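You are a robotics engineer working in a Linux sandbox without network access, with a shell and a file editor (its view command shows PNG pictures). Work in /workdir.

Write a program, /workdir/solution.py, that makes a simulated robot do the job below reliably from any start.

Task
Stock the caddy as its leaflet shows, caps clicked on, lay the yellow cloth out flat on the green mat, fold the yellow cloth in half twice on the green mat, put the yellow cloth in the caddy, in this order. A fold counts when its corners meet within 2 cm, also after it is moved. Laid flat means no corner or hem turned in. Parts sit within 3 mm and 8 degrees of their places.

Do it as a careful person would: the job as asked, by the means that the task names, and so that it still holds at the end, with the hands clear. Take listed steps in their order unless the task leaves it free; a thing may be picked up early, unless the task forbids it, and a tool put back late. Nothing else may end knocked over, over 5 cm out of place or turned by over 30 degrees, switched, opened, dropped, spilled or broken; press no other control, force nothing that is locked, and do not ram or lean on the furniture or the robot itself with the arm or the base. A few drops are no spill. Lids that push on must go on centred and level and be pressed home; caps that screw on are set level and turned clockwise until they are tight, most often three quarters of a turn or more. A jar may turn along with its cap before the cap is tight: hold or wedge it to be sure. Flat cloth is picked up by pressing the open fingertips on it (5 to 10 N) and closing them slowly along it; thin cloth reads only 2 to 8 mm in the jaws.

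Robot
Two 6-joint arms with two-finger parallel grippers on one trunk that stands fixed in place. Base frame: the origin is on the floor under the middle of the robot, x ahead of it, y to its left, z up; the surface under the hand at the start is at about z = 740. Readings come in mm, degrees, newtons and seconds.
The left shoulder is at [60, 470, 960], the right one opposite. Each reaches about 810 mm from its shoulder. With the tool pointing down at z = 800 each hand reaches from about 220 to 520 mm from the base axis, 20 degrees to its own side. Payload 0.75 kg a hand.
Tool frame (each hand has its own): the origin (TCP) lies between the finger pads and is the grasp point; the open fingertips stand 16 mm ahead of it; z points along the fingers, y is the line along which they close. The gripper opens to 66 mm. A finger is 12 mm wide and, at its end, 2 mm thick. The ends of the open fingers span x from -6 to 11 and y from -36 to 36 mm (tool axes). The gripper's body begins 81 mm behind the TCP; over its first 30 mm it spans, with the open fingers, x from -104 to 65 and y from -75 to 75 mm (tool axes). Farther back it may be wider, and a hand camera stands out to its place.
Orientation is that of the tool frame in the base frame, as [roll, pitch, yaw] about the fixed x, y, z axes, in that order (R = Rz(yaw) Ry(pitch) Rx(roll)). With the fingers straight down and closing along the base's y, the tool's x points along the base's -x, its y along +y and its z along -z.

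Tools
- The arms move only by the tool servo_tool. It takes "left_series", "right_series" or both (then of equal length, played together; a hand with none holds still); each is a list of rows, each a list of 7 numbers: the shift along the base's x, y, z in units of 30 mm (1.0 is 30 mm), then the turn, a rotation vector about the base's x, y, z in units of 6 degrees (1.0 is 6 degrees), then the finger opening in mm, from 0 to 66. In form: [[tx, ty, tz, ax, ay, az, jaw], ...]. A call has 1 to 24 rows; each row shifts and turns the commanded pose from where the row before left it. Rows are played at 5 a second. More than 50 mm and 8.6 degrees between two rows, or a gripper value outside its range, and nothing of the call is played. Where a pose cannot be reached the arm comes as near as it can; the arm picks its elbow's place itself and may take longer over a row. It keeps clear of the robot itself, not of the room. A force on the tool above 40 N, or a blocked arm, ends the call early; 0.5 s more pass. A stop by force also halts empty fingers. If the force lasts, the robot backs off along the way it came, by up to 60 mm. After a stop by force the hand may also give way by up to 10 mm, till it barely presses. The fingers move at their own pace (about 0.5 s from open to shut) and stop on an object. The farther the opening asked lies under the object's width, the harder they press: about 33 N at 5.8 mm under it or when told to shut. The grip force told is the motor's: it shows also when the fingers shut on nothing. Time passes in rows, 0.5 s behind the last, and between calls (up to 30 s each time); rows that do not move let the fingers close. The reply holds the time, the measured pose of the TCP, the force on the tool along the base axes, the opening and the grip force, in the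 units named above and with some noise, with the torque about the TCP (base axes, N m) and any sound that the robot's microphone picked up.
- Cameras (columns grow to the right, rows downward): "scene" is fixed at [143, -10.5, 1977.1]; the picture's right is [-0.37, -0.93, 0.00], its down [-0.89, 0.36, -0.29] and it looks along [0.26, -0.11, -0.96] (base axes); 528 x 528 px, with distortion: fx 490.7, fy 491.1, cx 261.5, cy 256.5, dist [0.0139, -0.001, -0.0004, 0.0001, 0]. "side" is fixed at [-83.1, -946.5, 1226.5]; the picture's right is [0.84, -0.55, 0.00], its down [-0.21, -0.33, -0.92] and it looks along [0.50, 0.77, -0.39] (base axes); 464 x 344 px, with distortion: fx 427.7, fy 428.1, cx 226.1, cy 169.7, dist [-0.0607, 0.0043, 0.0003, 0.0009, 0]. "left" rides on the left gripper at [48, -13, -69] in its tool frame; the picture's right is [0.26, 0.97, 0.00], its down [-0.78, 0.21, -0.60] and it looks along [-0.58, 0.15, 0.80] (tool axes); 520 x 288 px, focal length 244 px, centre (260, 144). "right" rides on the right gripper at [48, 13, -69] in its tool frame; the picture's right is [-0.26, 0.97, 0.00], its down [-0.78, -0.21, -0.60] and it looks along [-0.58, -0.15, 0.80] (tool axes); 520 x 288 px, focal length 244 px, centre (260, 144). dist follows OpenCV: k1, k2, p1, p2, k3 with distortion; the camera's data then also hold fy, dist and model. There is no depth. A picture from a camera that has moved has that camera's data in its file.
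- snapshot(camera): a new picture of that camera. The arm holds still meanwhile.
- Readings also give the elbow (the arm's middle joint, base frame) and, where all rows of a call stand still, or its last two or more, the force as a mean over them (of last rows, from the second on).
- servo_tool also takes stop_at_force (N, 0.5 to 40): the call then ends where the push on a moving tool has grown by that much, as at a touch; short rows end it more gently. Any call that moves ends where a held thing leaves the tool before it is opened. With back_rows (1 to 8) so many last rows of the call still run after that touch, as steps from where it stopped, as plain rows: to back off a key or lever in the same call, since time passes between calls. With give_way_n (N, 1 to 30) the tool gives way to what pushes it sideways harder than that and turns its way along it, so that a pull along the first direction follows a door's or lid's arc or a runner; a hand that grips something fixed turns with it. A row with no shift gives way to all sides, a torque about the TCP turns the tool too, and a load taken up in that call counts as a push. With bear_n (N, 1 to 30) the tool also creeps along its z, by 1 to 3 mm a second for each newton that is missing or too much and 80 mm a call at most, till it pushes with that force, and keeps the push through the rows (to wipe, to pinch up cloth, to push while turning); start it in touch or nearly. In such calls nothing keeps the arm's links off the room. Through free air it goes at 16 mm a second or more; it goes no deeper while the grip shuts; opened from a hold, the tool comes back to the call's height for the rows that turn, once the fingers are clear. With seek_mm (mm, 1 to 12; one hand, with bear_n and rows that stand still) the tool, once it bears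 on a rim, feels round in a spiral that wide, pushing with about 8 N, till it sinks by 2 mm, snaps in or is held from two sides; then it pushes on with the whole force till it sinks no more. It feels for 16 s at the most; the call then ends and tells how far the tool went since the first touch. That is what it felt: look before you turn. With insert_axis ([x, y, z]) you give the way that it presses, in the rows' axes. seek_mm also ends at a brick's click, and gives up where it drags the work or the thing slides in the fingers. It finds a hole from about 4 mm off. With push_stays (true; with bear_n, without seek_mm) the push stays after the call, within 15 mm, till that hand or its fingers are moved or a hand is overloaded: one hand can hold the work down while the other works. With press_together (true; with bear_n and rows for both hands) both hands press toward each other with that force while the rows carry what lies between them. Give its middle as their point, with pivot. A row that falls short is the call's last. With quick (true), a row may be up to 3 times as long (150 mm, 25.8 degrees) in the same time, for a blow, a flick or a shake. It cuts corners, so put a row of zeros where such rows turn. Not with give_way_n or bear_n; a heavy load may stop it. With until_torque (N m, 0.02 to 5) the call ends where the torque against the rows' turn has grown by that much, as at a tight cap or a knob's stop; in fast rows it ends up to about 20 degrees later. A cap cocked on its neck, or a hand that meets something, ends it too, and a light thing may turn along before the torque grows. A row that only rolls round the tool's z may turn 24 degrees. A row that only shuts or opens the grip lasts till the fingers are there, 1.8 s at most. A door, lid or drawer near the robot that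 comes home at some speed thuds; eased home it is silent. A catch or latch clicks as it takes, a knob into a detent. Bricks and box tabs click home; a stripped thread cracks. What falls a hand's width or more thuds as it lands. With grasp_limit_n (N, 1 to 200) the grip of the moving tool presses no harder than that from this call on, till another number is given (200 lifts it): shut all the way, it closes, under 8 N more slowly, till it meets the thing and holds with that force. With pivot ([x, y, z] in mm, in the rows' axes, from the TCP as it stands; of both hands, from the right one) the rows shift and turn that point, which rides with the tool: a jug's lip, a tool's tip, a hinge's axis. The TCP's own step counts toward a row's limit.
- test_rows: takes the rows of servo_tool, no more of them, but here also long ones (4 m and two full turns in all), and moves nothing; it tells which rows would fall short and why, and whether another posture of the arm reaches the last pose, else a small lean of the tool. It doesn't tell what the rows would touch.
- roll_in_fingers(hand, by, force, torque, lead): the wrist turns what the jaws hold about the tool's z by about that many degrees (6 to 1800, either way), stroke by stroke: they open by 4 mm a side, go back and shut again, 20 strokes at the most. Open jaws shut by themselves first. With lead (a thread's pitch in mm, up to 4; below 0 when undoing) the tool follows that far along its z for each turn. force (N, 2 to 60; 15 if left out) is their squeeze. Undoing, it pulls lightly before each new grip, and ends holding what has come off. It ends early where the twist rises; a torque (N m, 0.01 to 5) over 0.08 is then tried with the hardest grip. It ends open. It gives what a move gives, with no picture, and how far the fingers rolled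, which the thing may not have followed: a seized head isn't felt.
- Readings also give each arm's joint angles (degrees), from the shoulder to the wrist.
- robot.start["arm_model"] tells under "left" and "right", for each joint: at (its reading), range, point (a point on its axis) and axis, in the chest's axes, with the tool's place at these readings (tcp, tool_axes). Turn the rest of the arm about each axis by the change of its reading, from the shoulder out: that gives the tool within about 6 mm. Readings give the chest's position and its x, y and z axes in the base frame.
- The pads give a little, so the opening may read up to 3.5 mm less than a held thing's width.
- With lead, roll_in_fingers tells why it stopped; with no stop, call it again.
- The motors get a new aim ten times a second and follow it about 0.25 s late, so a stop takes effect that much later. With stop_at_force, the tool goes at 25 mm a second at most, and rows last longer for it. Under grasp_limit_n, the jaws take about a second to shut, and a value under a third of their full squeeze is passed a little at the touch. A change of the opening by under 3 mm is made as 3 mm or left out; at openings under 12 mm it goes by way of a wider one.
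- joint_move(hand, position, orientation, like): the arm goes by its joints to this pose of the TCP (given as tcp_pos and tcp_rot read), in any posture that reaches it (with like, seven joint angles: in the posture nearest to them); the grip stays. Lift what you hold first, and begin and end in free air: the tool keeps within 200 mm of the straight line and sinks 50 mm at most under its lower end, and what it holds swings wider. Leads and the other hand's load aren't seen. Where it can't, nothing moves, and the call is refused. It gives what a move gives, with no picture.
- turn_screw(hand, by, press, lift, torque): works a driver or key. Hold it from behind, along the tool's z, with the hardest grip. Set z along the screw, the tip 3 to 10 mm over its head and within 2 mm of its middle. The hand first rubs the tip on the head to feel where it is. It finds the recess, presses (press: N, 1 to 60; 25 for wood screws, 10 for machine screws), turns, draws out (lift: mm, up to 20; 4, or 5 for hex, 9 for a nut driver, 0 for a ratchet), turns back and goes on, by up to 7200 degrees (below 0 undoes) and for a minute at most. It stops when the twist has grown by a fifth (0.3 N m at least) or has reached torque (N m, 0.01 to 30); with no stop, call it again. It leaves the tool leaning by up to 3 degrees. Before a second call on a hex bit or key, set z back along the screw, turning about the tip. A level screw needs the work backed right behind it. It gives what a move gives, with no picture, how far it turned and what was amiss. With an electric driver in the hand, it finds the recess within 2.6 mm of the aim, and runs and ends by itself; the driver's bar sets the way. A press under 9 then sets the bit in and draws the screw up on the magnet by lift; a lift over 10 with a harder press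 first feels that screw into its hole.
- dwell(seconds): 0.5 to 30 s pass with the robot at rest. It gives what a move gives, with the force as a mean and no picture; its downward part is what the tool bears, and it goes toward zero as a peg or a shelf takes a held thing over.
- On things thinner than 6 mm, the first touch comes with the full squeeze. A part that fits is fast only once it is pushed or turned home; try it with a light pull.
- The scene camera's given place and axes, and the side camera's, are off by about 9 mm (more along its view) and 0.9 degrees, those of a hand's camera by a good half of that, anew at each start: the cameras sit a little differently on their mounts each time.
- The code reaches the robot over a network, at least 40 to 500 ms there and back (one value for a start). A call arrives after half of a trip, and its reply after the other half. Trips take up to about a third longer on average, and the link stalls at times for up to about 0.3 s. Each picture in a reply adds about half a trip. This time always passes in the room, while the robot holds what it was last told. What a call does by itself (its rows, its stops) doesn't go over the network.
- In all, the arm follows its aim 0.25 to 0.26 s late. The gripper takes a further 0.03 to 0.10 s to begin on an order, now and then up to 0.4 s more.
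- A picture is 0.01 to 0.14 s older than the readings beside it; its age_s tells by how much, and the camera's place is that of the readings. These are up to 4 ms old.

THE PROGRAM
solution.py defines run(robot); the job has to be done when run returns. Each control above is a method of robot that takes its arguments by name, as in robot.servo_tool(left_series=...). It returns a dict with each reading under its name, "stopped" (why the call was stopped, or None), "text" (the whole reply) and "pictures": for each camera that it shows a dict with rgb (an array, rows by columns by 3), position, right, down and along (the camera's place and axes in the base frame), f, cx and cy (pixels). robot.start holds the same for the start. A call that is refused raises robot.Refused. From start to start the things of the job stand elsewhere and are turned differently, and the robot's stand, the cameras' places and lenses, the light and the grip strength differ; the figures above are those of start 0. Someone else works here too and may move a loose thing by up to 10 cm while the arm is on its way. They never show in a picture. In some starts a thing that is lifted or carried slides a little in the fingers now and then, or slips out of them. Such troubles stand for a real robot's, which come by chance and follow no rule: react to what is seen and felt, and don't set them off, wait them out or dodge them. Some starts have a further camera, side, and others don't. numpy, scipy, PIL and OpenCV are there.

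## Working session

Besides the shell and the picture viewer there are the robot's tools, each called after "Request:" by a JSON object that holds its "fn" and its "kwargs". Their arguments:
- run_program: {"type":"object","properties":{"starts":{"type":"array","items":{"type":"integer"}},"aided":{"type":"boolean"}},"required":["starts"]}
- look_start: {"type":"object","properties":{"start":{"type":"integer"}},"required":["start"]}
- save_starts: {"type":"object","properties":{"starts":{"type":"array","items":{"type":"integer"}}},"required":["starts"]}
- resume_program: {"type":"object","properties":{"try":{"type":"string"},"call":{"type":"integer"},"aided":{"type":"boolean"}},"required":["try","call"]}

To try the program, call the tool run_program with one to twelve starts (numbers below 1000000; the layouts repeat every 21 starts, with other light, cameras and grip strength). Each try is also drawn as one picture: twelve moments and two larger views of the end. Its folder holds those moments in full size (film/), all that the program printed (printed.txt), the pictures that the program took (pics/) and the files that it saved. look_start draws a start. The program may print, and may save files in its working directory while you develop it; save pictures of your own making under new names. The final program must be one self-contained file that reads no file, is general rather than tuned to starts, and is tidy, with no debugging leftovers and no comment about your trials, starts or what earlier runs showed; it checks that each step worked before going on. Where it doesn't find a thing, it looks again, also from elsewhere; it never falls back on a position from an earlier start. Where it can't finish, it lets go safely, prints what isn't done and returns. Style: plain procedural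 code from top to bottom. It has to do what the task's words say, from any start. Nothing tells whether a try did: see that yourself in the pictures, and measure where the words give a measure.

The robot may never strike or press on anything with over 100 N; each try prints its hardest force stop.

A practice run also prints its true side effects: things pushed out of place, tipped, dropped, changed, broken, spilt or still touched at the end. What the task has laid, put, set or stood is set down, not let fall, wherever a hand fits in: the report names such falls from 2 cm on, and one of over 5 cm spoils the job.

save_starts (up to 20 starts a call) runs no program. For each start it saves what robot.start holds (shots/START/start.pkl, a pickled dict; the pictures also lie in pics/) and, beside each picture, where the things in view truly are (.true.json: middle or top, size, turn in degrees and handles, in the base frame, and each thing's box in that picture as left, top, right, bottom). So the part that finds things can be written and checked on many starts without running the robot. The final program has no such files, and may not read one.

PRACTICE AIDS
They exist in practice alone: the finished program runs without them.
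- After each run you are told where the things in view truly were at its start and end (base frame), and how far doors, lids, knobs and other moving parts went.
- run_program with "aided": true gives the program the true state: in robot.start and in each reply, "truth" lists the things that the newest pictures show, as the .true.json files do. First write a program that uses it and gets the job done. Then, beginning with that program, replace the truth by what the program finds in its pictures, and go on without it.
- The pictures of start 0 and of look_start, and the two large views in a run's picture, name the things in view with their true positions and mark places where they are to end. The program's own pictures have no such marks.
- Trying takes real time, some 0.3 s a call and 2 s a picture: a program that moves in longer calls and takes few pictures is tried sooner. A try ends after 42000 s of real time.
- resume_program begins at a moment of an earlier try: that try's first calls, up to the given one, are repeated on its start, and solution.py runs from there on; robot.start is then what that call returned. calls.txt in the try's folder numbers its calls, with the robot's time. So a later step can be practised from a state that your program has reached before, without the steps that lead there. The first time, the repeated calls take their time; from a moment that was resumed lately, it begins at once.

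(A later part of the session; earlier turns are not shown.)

```bash
cd /workdir && cat src/cloth.py
```

```text
# ---------------------------------------------------------------- seeing the cloth

SIDE = 294.0
CELL = 1.5
LEFTWARD = {"left": 1, "right": -1}
HEAPED, FLAT = (2, 12, 24, 36), (2,)  # the heights at which the cloth is looked for


def learn_scene():
    """Puts the scene camera right on the caddy, and finds the mat's front edge with it."""
    raw = look("scene")
    fits = [fitted_to_caddy(view, (6, 4, 2.5)) for view in aimed_at_caddy(raw, 2.5, 3)]
    view = max(fits, key=lambda fit: len(fit[1][0]))[0]
    S["model"]["scene"] = np.r_[turn_vector(raw["R"].T @ view["R"]), raw["R"].T @ (view["t"] - raw["t"])]
    learn_colour_cast("scene", [view])
    xs, ys = S["caddy"][0] + np.arange(-330, -140), S["caddy"][1] + np.arange(-100, 400, 20)
    places = np.dstack([*np.meshgrid(xs, ys), np.full((len(ys), len(xs)), TABLE)])
    mat = ndimage.minimum_filter1d(sample(mat_colour(view), project(view, places)) > 0.5, 9)
    S["front"] = np.percentile([xs[row.argmax()] - 4 for row in mat if row.any()], 30)
    dbg("scene", S["model"]["scene"], [len(f[1][0]) for f in fits], S["front"], S["caddy"])


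def on_mat(depth, aside):
    """The place on the mat so far behind its front edge and so far left of the caddy's middle."""
    return np.array([S["front"] + depth, S["caddy"][1] + aside, TABLE])


def over_mat(places):
    return (np.abs(places - on_mat(300, 240))[..., :2] < (300, 430)).all(-1)


def largest_patch(cells):
    labels = ndimage.label(cells)[0]
    return labels == 1 + np.argmax(np.bincount(labels.ravel(), minlength=2)[1:])


def cloth_chart(views, middle, heights, reach=330):
    """The table seen from above round a place: which cells hold the cloth, and where the first cell lies.

    A cell holds it if, at one of the heights, no view shows the mat there and one shows cloth; two must higher up."""
    steps = np.arange(-reach, reach, CELL)
    places = np.dstack([*np.meshgrid(middle[0] + steps, middle[1] + steps), np.full((len(steps),) * 2, TABLE)])
    maps = [np.dstack([(1 + colour_map(view, colour)) * view["free"] for colour in ("cloth", "mat")]).astype(np.float32)
            for view in views]
    cloth = 0
    for height in heights:
        seen = np.sort([cv2.remap(both, project(view, places + height * UP).astype(np.float32), None, cv2.INTER_LINEAR) - 1
                        for view, both in zip(views, maps)], 0)[-2:]
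        agreed = seen[-1 if height == heights[0] else 0, ..., 0]
        cloth = np.maximum(cloth, np.minimum(agreed, 1 - seen[-1, ..., 1]))
    cells = ndimage.binary_closing((cloth > 0.35) & over_mat(places), iterations=2)
    return ndimage.binary_fill_holes(largest_patch(cells)), places[0, 0]


def depth_map(chart):
    """A function that tells how far points lie inside the cloth's outline."""
    depth = CELL * (ndimage.distance_transform_edt(chart[0]) - ndimage.distance_transform_edt(~chart[0]))
    return lambda points: sample(depth, (points - chart[1])[..., :2] / CELL, -99.0)


def area_of(chart):
    """The cloth's outline as a share of its whole area."""
    return chart[0].sum() * (CELL / SIDE)**2


def middle_of(chart):
    return chart[1] + CELL * at(ndimage.center_of_mass(chart[0])[::-1], 0)


def outline_of(chart):
    """Points 2 mm apart round the cloth, anticlockwise."""
    contour = max(cv2.findContours(chart[0].astype(np.uint8), cv2.RETR_EXTERNAL, cv2.CHAIN_APPROX_NONE)[0], key=len)
    points = chart[1] + CELL * np.c_[ndimage.gaussian_filter1d(contour[::-1, 0] + 0.0, 1, axis=0, mode="wrap"), np.zeros(len(contour))]
    way = np.r_[0, np.cumsum(np.linalg.norm(np.diff(points, axis=0), axis=1))]
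    return np.column_stack([np.interp(np.arange(0, way[-1], 2), way, column) for column in points.T])


def tips_of(outline):
    """The outline's points that stick out: index, and how unlike a clean corner each is."""
    def arms(reach):
        return [(np.roll(outline, k, 0) - outline) / np.linalg.norm(np.roll(outline, k, 0) - outline, axis=1)[:, None]
                for k in (-reach, reach)]

    angles = [np.degrees(np.arctan2(np.cross(a, b)[:, 2], (a * b).sum(1))) % 360 for a, b in map(arms, (7, 14, 26))]
    sharpness = (angles[0] + angles[1]) / 2
    found = np.flatnonzero((sharpness == ndimage.minimum_filter1d(sharpness, 25, mode="wrap")) & (sharpness < 166))
    return [(i, np.mean([max(angle[i] - 97, 0.6 * (87 - angle[i]), 0) for angle in angles])) for i in found]


def rectangle_of(outline):
    """The corners, anticlockwise, of the four straight sides that fit an outline, and how far each lies off it."""
    corners = np.c_[cv2.boxPoints(cv2.minAreaRect(outline[:, :2].astype(np.float32))), np.full(4, TABLE)]
    corners = corners[np.argsort([heading(corner - corners.mean(0)) for corner in corners])]
    for width in (25, 8):
        lines = []
        for a, b in zip(corners, np.roll(corners, -1, 0)):
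            share, off = (outline - a) @ (b - a) / np.sum((b - a)**2), np.cross(unit(b - a), outline - a)[:, 2]
            near = (np.abs(share - 0.5) < 0.44) & (np.abs(off) < width)
            slope, start = np.polyfit(share[near], off[near], 1) if near.sum() > 15 else (0, 0)
            ends = [[*(end + by * np.cross(UP, unit(b - a)))[:2], 1] for end, by in ((a, start), (b, start + slope))]
            lines.append(np.cross(*ends))
        meets = np.cross(np.roll(lines, 1, 0), lines)
        corners = np.c_[meets[:, :2] / meets[:, 2:], np.full(4, TABLE)]
    rim = np.vstack([np.linspace(a, b, 60, endpoint=False) for a, b in zip(corners, np.roll(corners, -1, 0))])
    gaps = np.linalg.norm(rim[:, None] - outline, axis=2)
    return corners, max(gaps.min(1).max(), gaps.min(0).max())


def sides_of(corners):
    return np.linalg.norm(np.roll(corners, -1, 0) - corners, axis=1)


def overlook(hand, middle):
    """The cost and pose for a hand's camera to have the whole cloth in view between the fingers, from its own side."""
    camera, options = camera_in_tool(hand), []
    for azimuth in range(26, 111, 14):
        for lean in range(-8, 21, 7):
            for distance in (400, 450, 500):
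                R = tool_frame(-azimuth * LEFTWARD[hand], lean)
                aim = middle - R @ [30, 24 * LEFTWARD[hand], 0]
                pose = pose_with(camera["t"] + distance * camera["R"][:, 2], aim, R)
                options.append((strain(hand, pose) + abs(azimuth - 82) / 5 + abs(lean) / 3 + abs(distance - 480) / 12, pose))
    return min(options, key=lambda option: option[0])


def find_cloth():
    """Looks at the cloth with the scene camera and the hands' cameras. Returns the views and its middle."""
    swing(PARKED, OPEN)
    views = [look("scene")]
    for search in (None, on_mat(200, 300), on_mat(170, 0), on_mat(200, 560)):
        if search is not None:
            hand = "left" if search[1] > S["caddy"][1] + 100 else "right"
            swing({other: PARKED[other] for other in HANDS if other != hand})
            views = [look_from(hand, overlook(hand, search)[1]), look("scene")]
        chart = cloth_chart(views, on_mat(250, 270), (10,), 520)
        for last in (False, True):
            if area_of(chart) > 0.05:
                aimed = middle_of(chart)
                options = {hand: overlook(hand, aimed) for hand in HANDS}
                hands = [hand for hand in HANDS if options[hand][0] < 150]
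                swing({hand: options[hand][1] if hand in hands else PARKED[hand] for hand in HANDS}, OPEN)
                views += [look(hand) for hand in hands]
                chart = cloth_chart(views, aimed, (10,))
                if area_of(chart) > 0.05 and (last or np.linalg.norm(middle_of(chart) - aimed) < 14):
                    return views, middle_of(chart)
    raise Stuck("the cloth is nowhere to be seen")


def shows_cloth(places):
    """The share of these places at which the scene camera sees the cloth."""
    view = look("scene")
    return sample(colour_map(view, "cloth"), project(view, places)).mean()


def has_moved(views, middle, hands):
    """True if these hands' cameras now see bare mat where the views showed the cloth."""
    before = ndimage.binary_erosion(cloth_chart(views, middle, HEAPED)[0], iterations=7)
    now = cloth_chart(views + [look(hand) for hand in hands], middle, HEAPED)[0]
    dbg("lost", round((before & ~now).sum() * CELL**2))
    return (before & ~now).sum() * CELL**2 > 400


# ---------------------------------------------------------------- handling the cloth

FINGERTIP = np.array([5.0, 0, TIP])
PINCH_OPENING = 50.0
SHUT = 1.0  # the opening asked for on cloth: a harder squeeze would crease it
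GRIPPER, SHUT_GRIPPER = (np.vstack(gripper_pieces(opening)) for opening in (PINCH_OPENING, 9))
LEVEL_HOLD = {hand: tool_frame(-87 * side, 6) for hand, side in LEFTWARD.items()}  # for an edge held from left to right


def tip_pose(place, azimuth, lean):
    """The pose that puts the lowest part of the fingers' ends at a place."""
    return pose_with(FINGERTIP + [np.clip(lean / 3, -5, 5), 0, 0], place, tool_frame(azimuth, lean))


def tip_of(hand):
    p, R = tool_pose(hand)
    return p + R @ FINGERTIP


def holds(hand):
    return SHUT + 0.6 < reading(hand, "gripper_width") < 25


def effort(hand, pose, gripper=GRIPPER):
    """How awkward a pose is for an arm, and how near the stocked caddy: 0 when easy, over 100 when out of the question."""
    cost = strain(hand, pose) + 6 * max(0, joints_at(hand, pose)[1] - 63)
    return cost if cost > 100 else cost + 12 * max(0, 10 - clearance(gripper @ pose[1].T + pose[0]))


def stance(hand, places, azimuth, gripper=SHUT_GRIPPER):
    """How awkward it is to have the fingertips at these places with this azimuth, and the best lean for it."""
    return min((lean / 4 + max(effort(hand, tip_pose(place, azimuth, lean), gripper) for place in places), lean)
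               for lean in range(0, 41, 5))


def peer_at(target, direction):
    """A close look at a place, as nearly along a direction as an arm can manage."""
    options = []
    for hand, azimuth, lean, distance in product(HANDS, range(-120, 1, 15), range(-35, 26, 10), (230, 290, 350)):
        camera, R = camera_in_tool(hand), tool_frame(azimuth, lean)
        pose = pose_with(camera["t"] + distance * camera["R"][:, 2], target, R)
        off_line = np.linalg.norm(R @ camera["R"][:, 2] - unit(direction))
        options.append((70 * off_line + distance / 8 + effort(hand, pose), hand, pose))
    _, hand, pose = min(options, key=lambda option: option[0])
    dbg("  peer", hand, round(_), pose[0].round(), (pose[1] @ camera_in_tool(hand)["R"][:, 2]).round(1))
    swing({other: PARKED[other] for other in HANDS if other != hand})
    swing({hand: shifted(pose, 40 * UP)}, OPEN)
    go(hand, pose, rest=1)
    view = look(hand)
    lift_off([hand], 40)
    return view


def keep_apart(poses):
    """True if the two grippers keep clear of each other at these poses."""
    clouds = [GRIPPER[::3] @ R.T + p for p, R in poses.values()]
    return np.linalg.norm(clouds[0][:, None] - clouds[1], axis=2).min() > 45


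def hover(poses, opening):
    return swing({hand: shifted(pose, 110 * UP) for hand, pose in poses.items()}, opening)


def touch_down(poses, force):
    """Brings the fingertips down on the cloth and has them bear on it. False if something was in the way."""
    return all(follow({hand: [shifted(pose, height * UP)] for hand, pose in poses.items()}, step=26)
               for height in (28, 10, 1)) and press(poses, force)


def lift_off(hands, by=110):
    follow({hand: [shifted(tool_pose(hand), by * UP)] for hand in hands}, step=30)


def close_on_cloth(hands):
    """Closes the fingers slowly and gently. True if all these hands then hold something."""
    jaws = np.arange(SHUT, max(S["jaw"][hand] for hand in hands) - 3, 4)[::-1]
    send({hand: np.array([[*(-0.004 * UP), 0, 0, 0, jaw] for jaw in jaws]) for hand in hands}, grasp_limit_n=12)
    still(hands, [SHUT] * 2)
    dbg("pinch", [(h, tip_of(h), reading(h, "gripper_width")) for h in hands])
    return all(holds(hand) for hand in hands)


def pinch(poses, force=7):
    """Presses the open fingertips on the cloth at these poses and closes them along it. True if all hold it."""
    return touch_down(poses, force) and close_on_cloth(poses)


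def shift_with_fingers(hand, shift, jaws, **options):
    """Shifts the tool evenly, keeping its push, while the fingers go through these openings."""
    pose, q = tool_pose(hand), true_joints(hand)
    shares = np.linspace(0, 1, len(jaws) + 1)[1:]
    rows = rows_for(hand, [joints_at(hand, shifted(pose, share * shift), q) for share in shares], S["push"][hand])
    rows[:, 6], S["jaw"][hand] = jaws, jaws[-1]
    send({hand: rows}, **options)


def let_go(hands, opening=34, rise=110):
    """Opens the fingers and draws them back along their own line."""
    still(hands, np.linspace(12, opening, 4))
    follow({hand: [shifted(tool_pose(hand), -25 * tool_pose(hand)[1][:, 2])] for hand in hands}, step=14)
    lift_off(hands, rise)


def slide(strokes, force=6):
    """Presses shut fingertips on the cloth and draws it along. A stroke is a list of places for a hand."""
    starts = {}
    for hand, stroke in strokes.items():
        (cost, lean), azimuth = min((stance(hand, stroke, radial(hand, stroke[0]) + by), radial(hand, stroke[0]) + by)
                                    for by in (0, 25, -25, 50, -50))
        if cost < 150:
            starts[hand] = tip_pose(stroke[0], azimuth, lean)
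    if starts and hover(starts, 0):
        if touch_down(starts, force):
            follow({hand: [shifted(tool_pose(hand), place - strokes[hand][0]) for place in strokes[hand][1:]] for hand in starts},
                   step=8, push=-force * UP)
            dbg("slid", [(h, tip_of(h) - strokes[h][-1]) for h in starts])
        lift_off(starts)


def held_line():
    """The middle of the line between both hands' fingertips, the yaw square to it, and half its length."""
    left, right = tip_of("left"), tip_of("right")
    return (left + right) / 2, wrap(heading(left - right) - 90), np.linalg.norm(left - right) / 2


def stretch():
    """Draws the hands apart until the cloth between them holds them back."""
    for step in range(16):
        _, yaw, before = held_line()
        done = follow({hand: [shifted(tool_pose(hand), 7 * side * towards(yaw + 90))] for hand, side in LEFTWARD.items()})
        half = held_line()[2]
        if not done or step and half - before < 4.5 or half > 0.62 * SIDE:
            break
    dbg("stretched", step, round(2 * half))


def carried(hand, place, R):
    """A pose with the fingertips at a place, tipped away from the shoulder as far as the arm's reach asks."""
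    across = np.cross(towards(radial(hand, place)), UP)
    for by in range(0, 60, 2):
        pose = pose_with(FINGERTIP, place, turn(by * across) @ R)
        if wrist_span(hand, pose) < 578:
            break
    return pose


def line_poses(middle, yaw, half, frames=LEVEL_HOLD):
    """Poses for both hands at the ends of a line (its middle, the yaw square to it, half its length), tipped clear of each other."""
    for by in range(0, 46, 3):
        poses = {hand: carried(hand, middle + side * half * towards(yaw + 90), turn(-side * by * towards(yaw)) @ frames[hand])
                 for hand, side in LEFTWARD.items()}
        if keep_apart(poses):
            break
    return poses


def carry(stations, step=28):
    """Leads both hands through stations, each of which has a pose for either."""
    return follow({hand: [station[hand] for station in stations] for hand in HANDS}, step=step)


def trail(end, direction, length, tilt=0, run_up=0):
    """The way, with the fingers' tilt, that lays down what hangs so far from the fingertips and ends at a place.

    Over the run-up only the hem touches and is drawn along."""
    return [(end - back * direction + height * UP, share * tilt) for back, height, share in (
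        (1.1 * length + run_up, length + 25, 0), (1.08 * length + run_up, length, 0), (0.88 * length, 0.82 * length, 0.3),
        (0.45 * length, 0.34 * length + 8, 0.8), (0.18 * length, 0.1 * length + 16, 1), (0, 20, 1))]


def set_down(hands):
    """Lowers whatever these hands hold of the cloth onto the mat, and lets go."""
    for hand in hands:
        if holds(hand):
            tip, goal = tip_of(hand), on_mat(150, 280 + 70 * LEFTWARD[hand])
            if tip[2] > TABLE + 30:
                go(hand, *[carried(hand, at(goal, z), tool_frame(radial(hand, goal), 0)) for z in (max(tip[2], TABLE + 150), TABLE + 35)], step=28)
        let_go([hand])
        swing({hand: PARKED[hand]}, OPEN)
```

```bash
cd /workdir && cat src/fold.py
```

```text
# ---------------------------------------------------------------- spreading the cloth

TOP_OPENING = 46.0


def top_grips(hand, depth, tip, margin):
    """Pinches near a tip with both fingers well on the cloth, which take its top layer: cost, azimuth and pose of each."""
    places, grips = tip + grid(*[np.arange(-99, 100, 3)] * 2, 0), []
    for azimuth in radial(hand, tip) + np.arange(-120, 121, 15):
        ends = [side * TOP_OPENING / 2 * towards(azimuth + 90) for side in (-1, 1)]
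        costs = np.linalg.norm(places - tip, axis=1) + sum(4 * np.maximum(0, margin - depth(places + end)) for end in ends)
        for lean in range(0, 41, 10):
            pose = tip_pose(places[costs.argmin()], azimuth, lean)
            grips.append((effort(hand, pose) + lean / 4 + (costs.min() - 45) / 3, azimuth, pose))
    return [grip for grip in grips if grip[0] < 100]


def tip_costs(outline):
    """The outline's tips: index, cost, and how nearly each lies at a place that was held last (0 to 1)."""
    return [(i, cost + 25 * (outline[i, 0] < S["front"] + 6),
             max((ramp(np.linalg.norm((outline[i] - place)[:2]), 105, 75) for place in S["held"]), default=0))
            for i, cost in tips_of(outline)]


def likely_hems(outline, area):
    """Pairs of tips, the likeliest ends of a hem first: cost and both indices.

    On a cloth that is nearly open, a short side is a hem with a fold across it, and holding that would keep the fold."""
    tips, pairs, per_mm_short = tip_costs(outline), [], 0.15 + 0.65 * ramp(area, 0.62, 0.72)
    for a, cost_a, stale_a in tips:
        for b, cost_b, stale_b in tips:
            line = outline[b] - outline[a]
            length = np.linalg.norm(line)
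            if 165 < length < SIDE + 18:
                off = np.cross(np.roll(outline, -a, 0)[:(b - a) % len(outline)] - outline[a], line)[:, 2] / length
                unlike_hem = min(0.7 * off.max() - 0.15 * off.min(), 60) + per_mm_short * abs(SIDE - length)
                (least, corner), (most, _) = sorted([(cost_a, a), (cost_b, b)])
                halving = unit(outline[corner - 20] + outline[(corner + 20) % len(outline)] - 2 * outline[corner])
                diagonal = ramp(abs(halving @ line) / length, 0.88, 0.96) * ramp(least, 35, 20)
                pairs.append((unlike_hem + 1.4 * least + 0.6 * most + 40 * diagonal
                              + 60 * stale_a * stale_b + 14 * (stale_a + stale_b), a, b))
    return sorted(pairs)


def best_pair(chart, margin):
    """Poses for both hands at the likeliest ends of a hem that they can reach, or None."""
    outline, depth, known, lowest, best = outline_of(chart), depth_map(chart), {}, 260, None
    for cost, *ends in likely_hems(outline, area_of(chart))[:10]:
        for left, right in (ends, ends[::-1]):
            along = unit(outline[right] - outline[left])
            if cost < lowest and along[1] < 0.35:
                options = []
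                for (hand, side), i in zip(LEFTWARD.items(), (left, right)):
                    if (hand, i) not in known:
                        known[hand, i] = top_grips(hand, depth, outline[i], margin)
                    options.append([(grip_cost + abs(wrap(azimuth - heading(side * along))) / 6, pose)
                                    for grip_cost, azimuth, pose in known[hand, i]])
                choices = [(cost + 0.4 * (a[0] + b[0]), {"left": a[1], "right": b[1]}) for a in options[0] for b in options[1]]
                lowest, best = next((choice for choice in sorted(choices, key=lambda choice: choice[0])
                                     if choice[0] < lowest and keep_apart(choice[1])), (lowest, best))
    dbg("  hem", round(lowest), best is not None)
    return best


def best_tip(chart):
    """The pose for the one hand that best takes a tip of the cloth."""
    outline, depth = outline_of(chart), depth_map(chart)
    options = [(cost + 30 * stale + 0.7 * grip_cost + 60 * (hand == "right"), {hand: pose})
               for i, cost, stale in tip_costs(outline) for hand in HANDS
               for grip_cost, _, pose in top_grips(hand, depth, outline[i], 18)]
    if not options:
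        raise Stuck("the cloth lies out of reach")
    return min(options, key=lambda option: option[0])[1]


def take_tips(poses):
    """Pinches the cloth at these poses, once more with a hand that has missed it. True if all hold it."""
    if not touch_down(poses, 6):
        return False
    close_on_cloth(poses)
    for hand, pose in poses.items():
        if not holds(hand):
            let_go([hand], TOP_OPENING + 8, 5)
            pinch({hand: pose}, 8)
    return all(holds(hand) for hand in poses)


def trail_out(hand):
    """Lifts the cloth by the tip that one hand holds and trails it out on the mat beside the caddy. True if it did."""
    tip, R = tip_of(hand), tool_pose(hand)[1]
    start = on_mat(112, max(165, -80 - S["caddy"][1]))
    if hand == "left":
        path = [place for place, _ in trail(start + 352 * towards(81), towards(81), 320)]
    else:
        path = [start + [60, 30, 220], start + [30, 90, 35]]
    poses = [carried(hand, place, tool_frame(radial(hand, place), 0)) for place in path]
    if not (go(hand, carried(hand, tip + 70 * UP, R), carried(hand, at(tip, TABLE + 220), R), *poses, step=32) and holds(hand)):
        return False
    S["held"] = [tip_of(hand)]
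    let_go([hand])
    return True


def laying_way(direction, half):
    """The stations that lay the cloth out along a direction, within reach and clear of the stocked caddy, or None.

    They end with a short step back, lest the strip of cloth beyond the pinches be dragged under."""
    for aside in int(max(281, 146 + half)) + np.arange(0, 40, 8):
        end = on_mat(305 if direction[0] > 0 else 80, aside)
        path = [place for place, _ in trail(end, direction, 250)[:4]] + [
            end - back * direction + height * UP for back, height in ((45, 56), (0, 45), (10, 18), (14, 5))]
        way = [line_poses(place, 0, half) for place in path]
        p, R = way[-1]["right"]
        if R[2, 2] < -0.68 and clearance(GRIPPER @ R.T + p) > 11:
            return way
    return None


def undo_pinches(direction):
    """Opens the fingers while they press on the cloth and move on, which draws the pinched pleats flat again."""
    follow({hand: [shifted(tool_pose(hand), (TABLE + 2 - tip_of(hand)[2]) * UP)] for hand in HANDS})
    press(HANDS, 3)
    follow({hand: [shifted(tool_pose(hand), 36 * direction)] for hand in HANDS},
           step=10, jaws=dict.fromkeys(HANDS, TOP_OPENING), rest=1, push=-3 * UP)
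    lift_off(HANDS)


def lay_out(middle, turn_over):
    """Lifts the cloth with both hands and lays it out, the held edge last. Returns the way that edge went, or None."""
    line, yaw, half = held_line()
    far, shift, stations = (line - middle) @ towards(yaw) > 0, on_mat(175, 285) - line, []
    for share in np.linspace(0, 1, 6):
        frames = {hand: blend(tool_pose(hand), (line, LEVEL_HOLD[hand]), share)[1] for hand in HANDS}
        stations.append(line_poses(line + share * shift + (60 + 270 * share**0.5) * UP, yaw * (1 - share), half, frames))
    if not carry(stations):
        return None
    stretch()
    half = held_line()[2]
    away = bool(far != turn_over and half < SIDE / 2 and laying_way(towards(0), half))
    direction, same_side_up = towards(0 if away else 180), away == far
    way = laying_way(direction, half)
    dbg("  lay", direction[0].round(), "same" if same_side_up else "over", "asked over" if turn_over else "")
    if not (way and carry(way if same_side_up else way[:-1], 26) and all(holds(hand) for hand in HANDS)):
        return None
    S["held"] = [tip_of(hand) for hand in HANDS]
    if same_side_up:
        undo_pinches(direction)
    else:
        let_go(HANDS)
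    return direction


def smooth(corners, direction):
    """Draws the cloth against a direction by the two corners on that side, which pulls out the hem opposite."""
    pair = sorted(sorted(corners, key=lambda corner: corner @ direction)[:2], key=lambda corner: -corner[1])
    across, strokes = unit(pair[0] - pair[1]), {}
    length = 55 if direction[0] < 0 else np.clip(corners[:, 0].min() - S["front"], 20, 55)
    for (hand, side), corner in zip(LEFTWARD.items(), pair):
        start = corner + 24 * direction - 22 * side * across
        strokes[hand] = start, start - length * direction + 10 * side * across
    slide(strokes)


def corner_tips(outline, corners):
    """The outline's points that stick out farthest towards the corners, and how far each falls short of the others."""
    tips = outline[np.argmax(outline @ (corners - corners.mean(0)).T, 0)]
    spans = np.linalg.norm(tips[:, None] - tips, axis=2).sum(1)
    return tips, np.maximum((np.median(spans) - spans) / 1.7, np.linalg.norm(corners - tips, axis=1))


def blunt_end(outline, corner, middle):
    """The outline's point nearest to where a corner should be, and the direction from there into the cloth."""
    edge = outline[np.linalg.norm(outline - corner, axis=1).argmin()]
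    return edge, unit(edge - corner + 10 * unit(middle - corner))


def rub_corner(outline, corner, middle):
    """Rubs a blunt corner inwards, which rolls out what is tucked under it, and then outwards."""
    edge, inward = blunt_end(outline, corner, middle)
    stroke = [edge + by * inward for by in (11, 2 * np.linalg.norm(edge - corner) + 28, 2)]
    dbg("  rub", corner.round(), np.linalg.norm(edge - corner).round(), edge.round())
    slide({min(HANDS, key=lambda hand: stance(hand, stroke, radial(hand, edge))): stroke}, 4)


def iron_corner(outline, corner, middle):
    """Brushes a curled corner outwards and presses it flat, with a fingertip on either side of its crease."""
    edge, inward = blunt_end(outline, corner, middle)
    gap = np.linalg.norm(edge - corner)
    crease = corner + max(gap, 12) * inward
    run_up, height = (2 * gap + 6, 5) if gap > 9 else (20, 10)
    (cost, lean), azimuth, hand = min(
        (np.add(stance(hand, [crease, crease + run_up * inward], heading(inward) + side + by), [abs(by) / 3, 0]).tolist(),
         heading(inward) + side + by, hand) for hand in HANDS for side in (-90, 90) for by in (0, -20, 20, -42, 42))
    pose = tip_pose(crease, azimuth, lean)
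    dbg("  iron", hand, round(cost), lean, round(azimuth), corner.round(), round(gap, 1))
    if cost < 110 and hover({hand: shifted(pose, run_up * inward)}, 9):
        if (go(hand, *[shifted(pose, run_up * inward + z * UP) for z in (30, height)], step=26)
                and go(hand, shifted(pose, 3.5 * UP), shifted(pose, UP), step=8)):
            press([hand], 8)
        lift_off([hand])
        swing({hand: PARKED[hand]}, OPEN)


def lift_and_lay(views, middle, chart, one_handed, turn_over):
    """Takes the cloth by a hem, or else by one tip, and lays it down more open, keeping off the places held last.

    Returns the direction in which it was laid if both hands did so."""
    poses = not one_handed and best_pair(chart, 12 if area_of(chart) > 0.56 else 16) or best_tip(chart)
    dbg("  grips", [(h, (p + R @ FINGERTIP).round()[:2], round(heading(np.cross(R[:, 1], UP)))) for h, (p, R) in poses.items()])
    swing({hand: PARKED[hand] for hand in HANDS if hand not in poses})
    if not hover(poses, TOP_OPENING):
        S["held"] += [pose[0] for pose in poses.values()]
        return None
    if has_moved(views, middle, poses):
        S["held"] = []
        return None
    if not take_tips(poses):
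        S["held"] += [pose[0] for hand, pose in poses.items() if not holds(hand)]
        let_go(poses)
        return None
    direction = lay_out(middle, turn_over) if len(poses) == 2 else None
    if direction is None and not (len(poses) == 1 and trail_out(*poses)):
        dbg("fold: dropped", [reading(h, "gripper_width") for h in HANDS])
        set_down(poses)
        S["held"] = []
    return direction


def out_of_square(corners):
    return abs(np.linalg.norm(corners[0] - corners[2]) - np.linalg.norm(corners[1] - corners[3]))


def over_caddy(place):
    return (np.abs(to_caddy(place)[:2]) < CADDY_HIGH[:2] + 10).all()


def take_out_of_caddy(middle, attempt):
    """Pinches the cloth where it lies in the caddy, at another place with each attempt, and puts it back on the mat."""
    place = to_caddy(middle) + 60 * towards(90 + 137 * attempt)
    place = from_caddy(TRAY_MIDDLE + np.clip(place - TRAY_MIDDLE, -45, 45) * [1, 1, 0]) + 8 * UP
    poses = {"right": tip_pose(place, S["caddy"][2], 10)}
    swing({"left": PARKED["left"]})
    if hover(poses, OPEN) and pinch(poses, 10):
        go("right", shifted(tool_pose("right"), 230 * UP))
        trail_out("right")
    set_down(poses)
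    S["held"] = []


def spread_cloth():
    """Lays the cloth out flat. Returns its corners, with the views that show them.

    The cloth keeps its creases. A corner that is creased under comes open only once the cloth lies the other way up."""
    direction, done, misses, near_misses = None, [], 0, 0
    for attempt in range(100):
        views, middle = find_cloth()
        chart = cloth_chart(views, middle, FLAT)
        area, outline = area_of(chart), outline_of(chart)
        corners, flaw = rectangle_of(outline)
        tips, gaps = corner_tips(outline, corners)
        shortfall, leeway = SIDE - sides_of(corners).min(), np.interp(near_misses, (0, 10, 40, 60), (0, 1, 2, 10))
        report("see %d" % attempt); dbg("  area", round(area, 2), "flaw", round(flaw, 1), sides_of(corners).round(), sides_of(tips).min().round(), gaps.round())
        placed = np.abs(middle - on_mat(185, 300)).max() < 75 and to_caddy(corners)[:, 1].min() > CADDY_HIGH[1] + 8
        square = placed and shortfall < 9 + leeway and out_of_square(corners) < 20 + leeway
        sharp = sides_of(tips).min() > SIDE - 11 - leeway and max(flaw, gaps.max()) < 7.5 + leeway
        if square and sharp and done[-1:] == ["iron"]:
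            return corners, views
        if LOG.t > S["until"]: break  # dev
        near_misses += area > 0.94
        strokes = done.count("smooth")
        spread_out = area > 0.9 and shortfall < 12 and (strokes or direction is None or square and sharp)
        if spread_out and gaps.max() > 11 and done.count("rub") < 2 + (gaps.max() > 22) and "iron" not in done:
            rub_corner(outline, corners[gaps.argmax()], middle)
            done.append("rub")
        elif spread_out and gaps.max() < 24 and done.count("iron") < 1 + (gaps.max() < 11):
            for i in np.flatnonzero((gaps > 5.5) | (np.arange(4) == np.argmax(corners @ towards(135)))):
                iron_corner(outline, corners[i], middle)
            done.append("iron")
        elif direction is not None and shortfall < 80 and area > (0.7, 0.88, 0.88, 2)[strokes] and not (square and "iron" in done):
            smooth(corners, direction * (-1)**strokes)
            done.append("smooth")
        elif over_caddy(middle):
            take_out_of_caddy(middle, attempt)
        else:
            misses = 0 if area > 0.58 else misses + 1
            chart = chart if area > 0.78 else cloth_chart(views, middle, HEAPED)
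            one_handed = area < 0.4 and not S["held"] or misses % 7 == 6
            direction, done = lift_and_lay(views, middle, chart, one_handed, "rub" in done and gaps.max() > 11), []
    raise Stuck("the cloth could not be laid out flat")


# ---------------------------------------------------------------- folding the cloth and putting it away

END_OPENING, SCOOP_OPENING = 56.0, 36.0


def side_of(corners, azimuth):
    """The middle of the side that faces an azimuth, and the direction from there into the cloth."""
    middles = (corners + np.roll(corners, -1, 0)) / 2
    i = np.argmax(middles @ towards(azimuth))
    return middles[i], unit(middles[i - 2] - middles[i])


def into_caddy(view):
    """The view with the caddy's walls left out, and with its pale floor standing in for the mat."""
    feet = from_caddy(np.array([[-1, -1, 0], [1, -1, 0], [1, 1, 0], [-1, 1, 0]]) * (CADDY_HIGH - 2))
    walls = [np.vstack([ends, ends + CADDY_HIGH[2] * UP]) for ends in np.stack([feet, np.roll(feet, 1, 0)], 1)]
    return dict(blanked(view, walls, 2), maps={"mat": colour_map(view, "pale")})


def overshoot(corners):
    """How far the second fold, if it has just been made, has carried the upper corners past the lower ones."""
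    if "lower corner" not in S:
        return 0
    corner, along = S.pop("lower corner")
    return (corner - corners[np.linalg.norm(corners - corner, axis=1).argmin()]) @ along


def top_layer_lag(corners):
    """Looks closely at the pad's loose corners. Returns how far the top one lies within the layers under it.

    The top layer is the plain surface that ends at the pad's outline or at the shadow under its own hem."""
    i, steps = np.argmax(corners @ towards(45)), np.arange(-55, 20.0)
    corner, axes = corners[i] + 12 * UP, [unit(corners[i] - corners[i - k]) for k in (1, 3)]
    view = peer_at(corner - 18 * sum(axes), [0, -1, -2])
    pixels = project(view, corner + steps[:, None, None] * axes[0] + steps[:, None] * axes[1])
    cloth = sample(colour_map(view, "cloth"), pixels) > 0.4
    shade = np.log(ndimage.gaussian_filter(sample(view["rgb"][..., :2].mean(2), pixels), 0.8) + 5)
    plain = ndimage.binary_opening(cloth & (ndimage.grey_closing(shade, 9) - shade < 0.06), np.ones((9, 9)))
    if not plain.any():
        return np.inf
    top, all_layers = np.argwhere(largest_patch(plain)), np.argwhere(cloth)
    tip = top[top.sum(1).argmax()]
    dbg("  lag", all_layers[(all_layers > tip - 25).all(1)].max(0) - tip)
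    return np.linalg.norm(all_layers[(all_layers > tip - 25).all(1)].max(0) - tip)


def see_folded(folds):
    """Looks at the cloth. Returns its corners and the views if it lies folded so many times with its edges flush."""
    views, middle = find_cloth()
    height = 2 + 4 * folds
    if over_caddy(middle):
        views, height = [into_caddy(view) for view in views], height + TRAY_MIDDLE[2]
    corners, flaw = rectangle_of(outline_of(cloth_chart(views, middle, (height,))))
    sides = np.sort(sides_of(corners)) - SIDE / np.array([2, 2, folds, folds])
    if folds == 1:
        excess = flaw - 10.5, -8 - sides.min(), sides[1] - 9, sides[3] - 14
    else:
        excess = flaw - 14, -13 - sides.min(), sides.max() - 16, overshoot(corners) - 14.5
    report("FOLD%d" % folds); dbg("  area", 0, "flaw", round(flaw, 1), sides_of(corners).round(), corners[:, :2].round().tolist(), np.round(excess))
    return (corners, views) if max(excess) < S["leeway"] else None


def ready(poses, opening, corners, views):
    """Brings these hands over their poses. True if they have got there and the cloth still lies where it was seen."""
    swing({hand: PARKED[hand] for hand in HANDS if hand not in poses})
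    return hover(poses, opening) and not has_moved(views, corners.mean(0), poses)


def fold_first(corners, views):
    """Pinches the middles of both side hems, so that the halves hang together, and lays them down. True if laid."""
    poses = {}
    for hand, side in LEFTWARD.items():
        edge, inward = side_of(corners, 90 * side)
        place = edge + 14 * inward - 0.5 * towards(0)
        poses[hand] = tip_pose(place, heading(inward), stance(hand, [place], heading(inward), GRIPPER)[1])
    if not ready(poses, PINCH_OPENING, corners, views):
        return False
    if not pinch(poses):
        let_go(HANDS)
        return False
    line, yaw, half = held_line()
    end = at([S["front"] + 48, max(0.4 * S["front"] + 16, S["caddy"][1] + 290)], TABLE)
    way = [line_poses(place, 0, half + 1, {hand: turn([0, -tilt, 0]) @ LEVEL_HOLD[hand] for hand in HANDS})
           for place, tilt in trail(end, towards(180), 125, 20, 70)]
    level = {hand: turn(yaw * UP) @ LEVEL_HOLD[hand] for hand in HANDS}
    laid = (carry([line_poses(line + height * UP, yaw, half + 1, level) for height in (80, 165)] + way[:1], 24)
            and carry(way[1:], 20) and all(holds(hand) for hand in HANDS))
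    shots()
    if laid:
        S["held"] = [tip_of(hand) for hand in HANDS]
        let_go(HANDS)
    else:
        set_down(HANDS)
    return laid


def end_grip(end, along):
    """For the left hand's pinch across the middle of the strip's end: its cost, its lean and its pose.

    The inner finger stands on the cloth, and a slight tilt brings the outer one down on the mat."""
    across = np.cross(along, UP)
    place = end + 18 * along + 6 * across
    cost, lean = min((lean + effort("left", tip_pose(place, heading(across), lean)), lean) for lean in range(0, 36, 5))
    p, R = tip_pose(place + 2 * UP, heading(across), lean)
    return cost, lean, pose_with(FINGERTIP, p + R @ FINGERTIP, turn(4.5 * across) @ R)


def take_end(pose, along):
    """Pins both layers with the inner finger and sweeps their hems up against it with the outer one. True if they are held."""
    if touch_down({"left": pose}, 2):
        shift_with_fingers("left", 20 * along - UP, np.arange(SHUT, END_OPENING - 3, 4)[::-1], grasp_limit_n=200)
        still(["left"], [SHUT] * 2)
        dbg("pinch", [("left", tip_of("left"), reading("left", "gripper_width"))])
    if not holds("left"):
        let_go(["left"])
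    return holds("left")


def fold_second(corners, views):
    """Takes the strip's right end by both hems and turns it over onto the left end. True if turned."""
    (end, along), far = side_of(corners, -90), side_of(corners, 90)[0]
    across = np.cross(along, UP)
    cost, lean, pose = end_grip(end, along)
    if cost > 150 or not ready({"left": pose}, END_OPENING, corners, views) or not take_end(pose, along):
        return False
    start = at(tip_of("left"), TABLE)
    goal = far - 27 * along + ((start - end) @ across + 4) * across
    report("pinched"); dbg("  lean", lean, "tip", (start - end).round(1), "end", end.round(), "far", far.round())
    # Too much lean would bring the tilted hand in line with the forearm, where the wrist cannot follow.
    arc = [carried("left", start + share * (goal - start) + height * UP,
                   turn(-tilt * across) @ turn(max(0, lean - 8) * min(1, 3 * share) * along) @ pose[1])
           for share, height, tilt in ((0.08, 40, 10), (0.28, 72, 25), (0.5, 80, 40), (0.72, 66, 50), (0.9, 38, 50), (1, 20, 50))]
    bared = np.array([end + a * along + b * across for a in range(10, 46, 5) for b in range(-55, 56, 10)])
    both = go("left", *arc[:3], step=18) and holds("left") and shows_cloth(bared) < 0.15
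    report("mid"); dbg("  left behind", shows_cloth(bared))
    if not (both and go("left", *arc[3:], step=18) and go("left", arc[-1]) and holds("left")):
        dbg("fold: back")
        go("left", *arc[2::-1], shifted(pose, 14 * UP), step=18)
        let_go(["left"])
        return False
    shots(); report("over"); dbg("  tip", tip_of("left"), tip_of("left") - goal)
    shift_with_fingers("left", -20 * tool_pose("left")[1][:, 1], (11, 21, 31, 41))
    go("left", shifted(tool_pose("left"), 55 * along), step=12)
    lift_off(["left"])
    shots(); report("open")
    S["lower corner"], S["held"] = (max(corners, key=lambda corner: corner @ (across - along)), along), []
    return True


def tilted(azimuth, tilt):
    """Fingers one above the other, tilted from straight down towards an azimuth, with the motor to the right of it."""
    return turn(tilt * towards(azimuth - 90)) @ tool_frame(azimuth - 90, 0)


def scoop(corners, views):
    """Slips the right hand's lower finger just under the folded edge and takes all four layers. True if it holds them."""
    edge, inward = side_of(corners, -90)
    lower = FINGERTIP + [0, -SCOOP_OPENING / 2, 0]
    S["askew"] = min(range(0, -33, -8), key=lambda by: -by / 3 + effort(
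        "right", pose_with(lower, edge + 12 * inward, tilted(heading(inward) + by, 50))))
    R = tilted(heading(inward) + S["askew"], 50)
    poses = {"right": pose_with(lower, edge - 10 * inward, R)}
    p = poses["right"][0]
    dbg("  scoop", S["askew"], strain("right", shifted(poses["right"], 20 * inward)), wrist_span("right", poses["right"]), clearance(GRIPPER @ R.T + p))
    if clearance(GRIPPER @ R.T + p) < 4 or not ready(poses, SCOOP_OPENING, corners, views):
        return False
    for bite in (6.5, 11) if touch_down(poses, 3) else ():
        for _ in range(2):
            p, R = tool_pose("right")
            go("right", (p + (edge + bite * inward - p - R @ lower) * [1, 1, 0], R), step=8, push=-0.5 * UP)
        dbg("  scooped", tool_pose("right")[0] + tool_pose("right")[1] @ lower - edge)
        if close_on_cloth(poses) and reading("right", "gripper_width") > 3.1:
            return True
        still(poses, np.linspace(12, SCOOP_OPENING, 4))
    let_go(poses)
    return False


def draw_into_caddy(views):
    """Trails the held pad over the caddy's wall and lays it on the floor inside. True if it was held to the end."""
    caddy, score = search_caddy(views[0], S["caddy"], 120)
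    dbg("  caddy", caddy - S["caddy"], round(score, 2))
    if score > 0.7 and np.linalg.norm((caddy - S["caddy"])[:2]) > 14:
        S["caddy"] = caddy
    tip, azimuth = tip_of("right"), S["caddy"][2] + 90
    stations = [(tip - 25 * towards(azimuth) + 20 * UP, 50)] + [
        (from_caddy(np.array([TRAY_MIDDLE[0], y, height])), tilt)
        for y, height, tilt in ((min(to_caddy(tip)[1] - 110, 150), 72, 48), (10, 72, 42), (-25, 58, 36), (-52, 38, 30), (-64, 24, 30))]
    way = [carried("right", place, turn(-10 * towards(azimuth) * (i > 1)) @ tilted(azimuth + S["askew"], tilt))
           for i, (place, tilt) in enumerate(stations)]
    done = go("right", *way[:2], step=20)
    shots(); report("hang")
    done = done and go("right", *way[2:], step=16) and holds("right")
    shots(); report("laid"); dbg("  tip", to_caddy(tip_of("right")))
    if done:
        let_go(["right"], 24)
    else:
        set_down(["right"])
    return done


def lies_in_caddy(corners):
    return (np.abs(to_caddy(corners) - TRAY_MIDDLE)[:, :2] < TRAY_HALF + 5).all()


def put_in_caddy(corners, views):
    return lies_in_caddy(corners) or scoop(corners, views) and draw_into_caddy(views)


def again_until(step, seen, look_again):
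    """Tries a step on the cloth as it was seen, and while it fails, on the cloth as it is seen anew. True if it worked."""
    for _ in range(3):
        if not seen or step(*seen):
            return bool(seen)
        seen = look_again()
    return False


def stow_cloth():
    """Lays the cloth flat, folds it twice and puts it in the caddy; begins anew if a fold turns out askew."""
    for leeway in (0, 1, 2, 4, 8, 16):
        S["leeway"] = leeway
        if (again_until(fold_first, spread_cloth(), spread_cloth)
                and again_until(fold_second, see_folded(1), lambda: see_folded(1))
                and again_until(put_in_caddy, see_folded(2), lambda: see_folded(2))):
            seen = see_folded(2)
            if seen and lies_in_caddy(seen[0]) and top_layer_lag(seen[0]) < 18 + leeway:
                return
        dbg("fold: AGAIN")
    raise Stuck("the cloth could not be folded neatly and put in the caddy")
```

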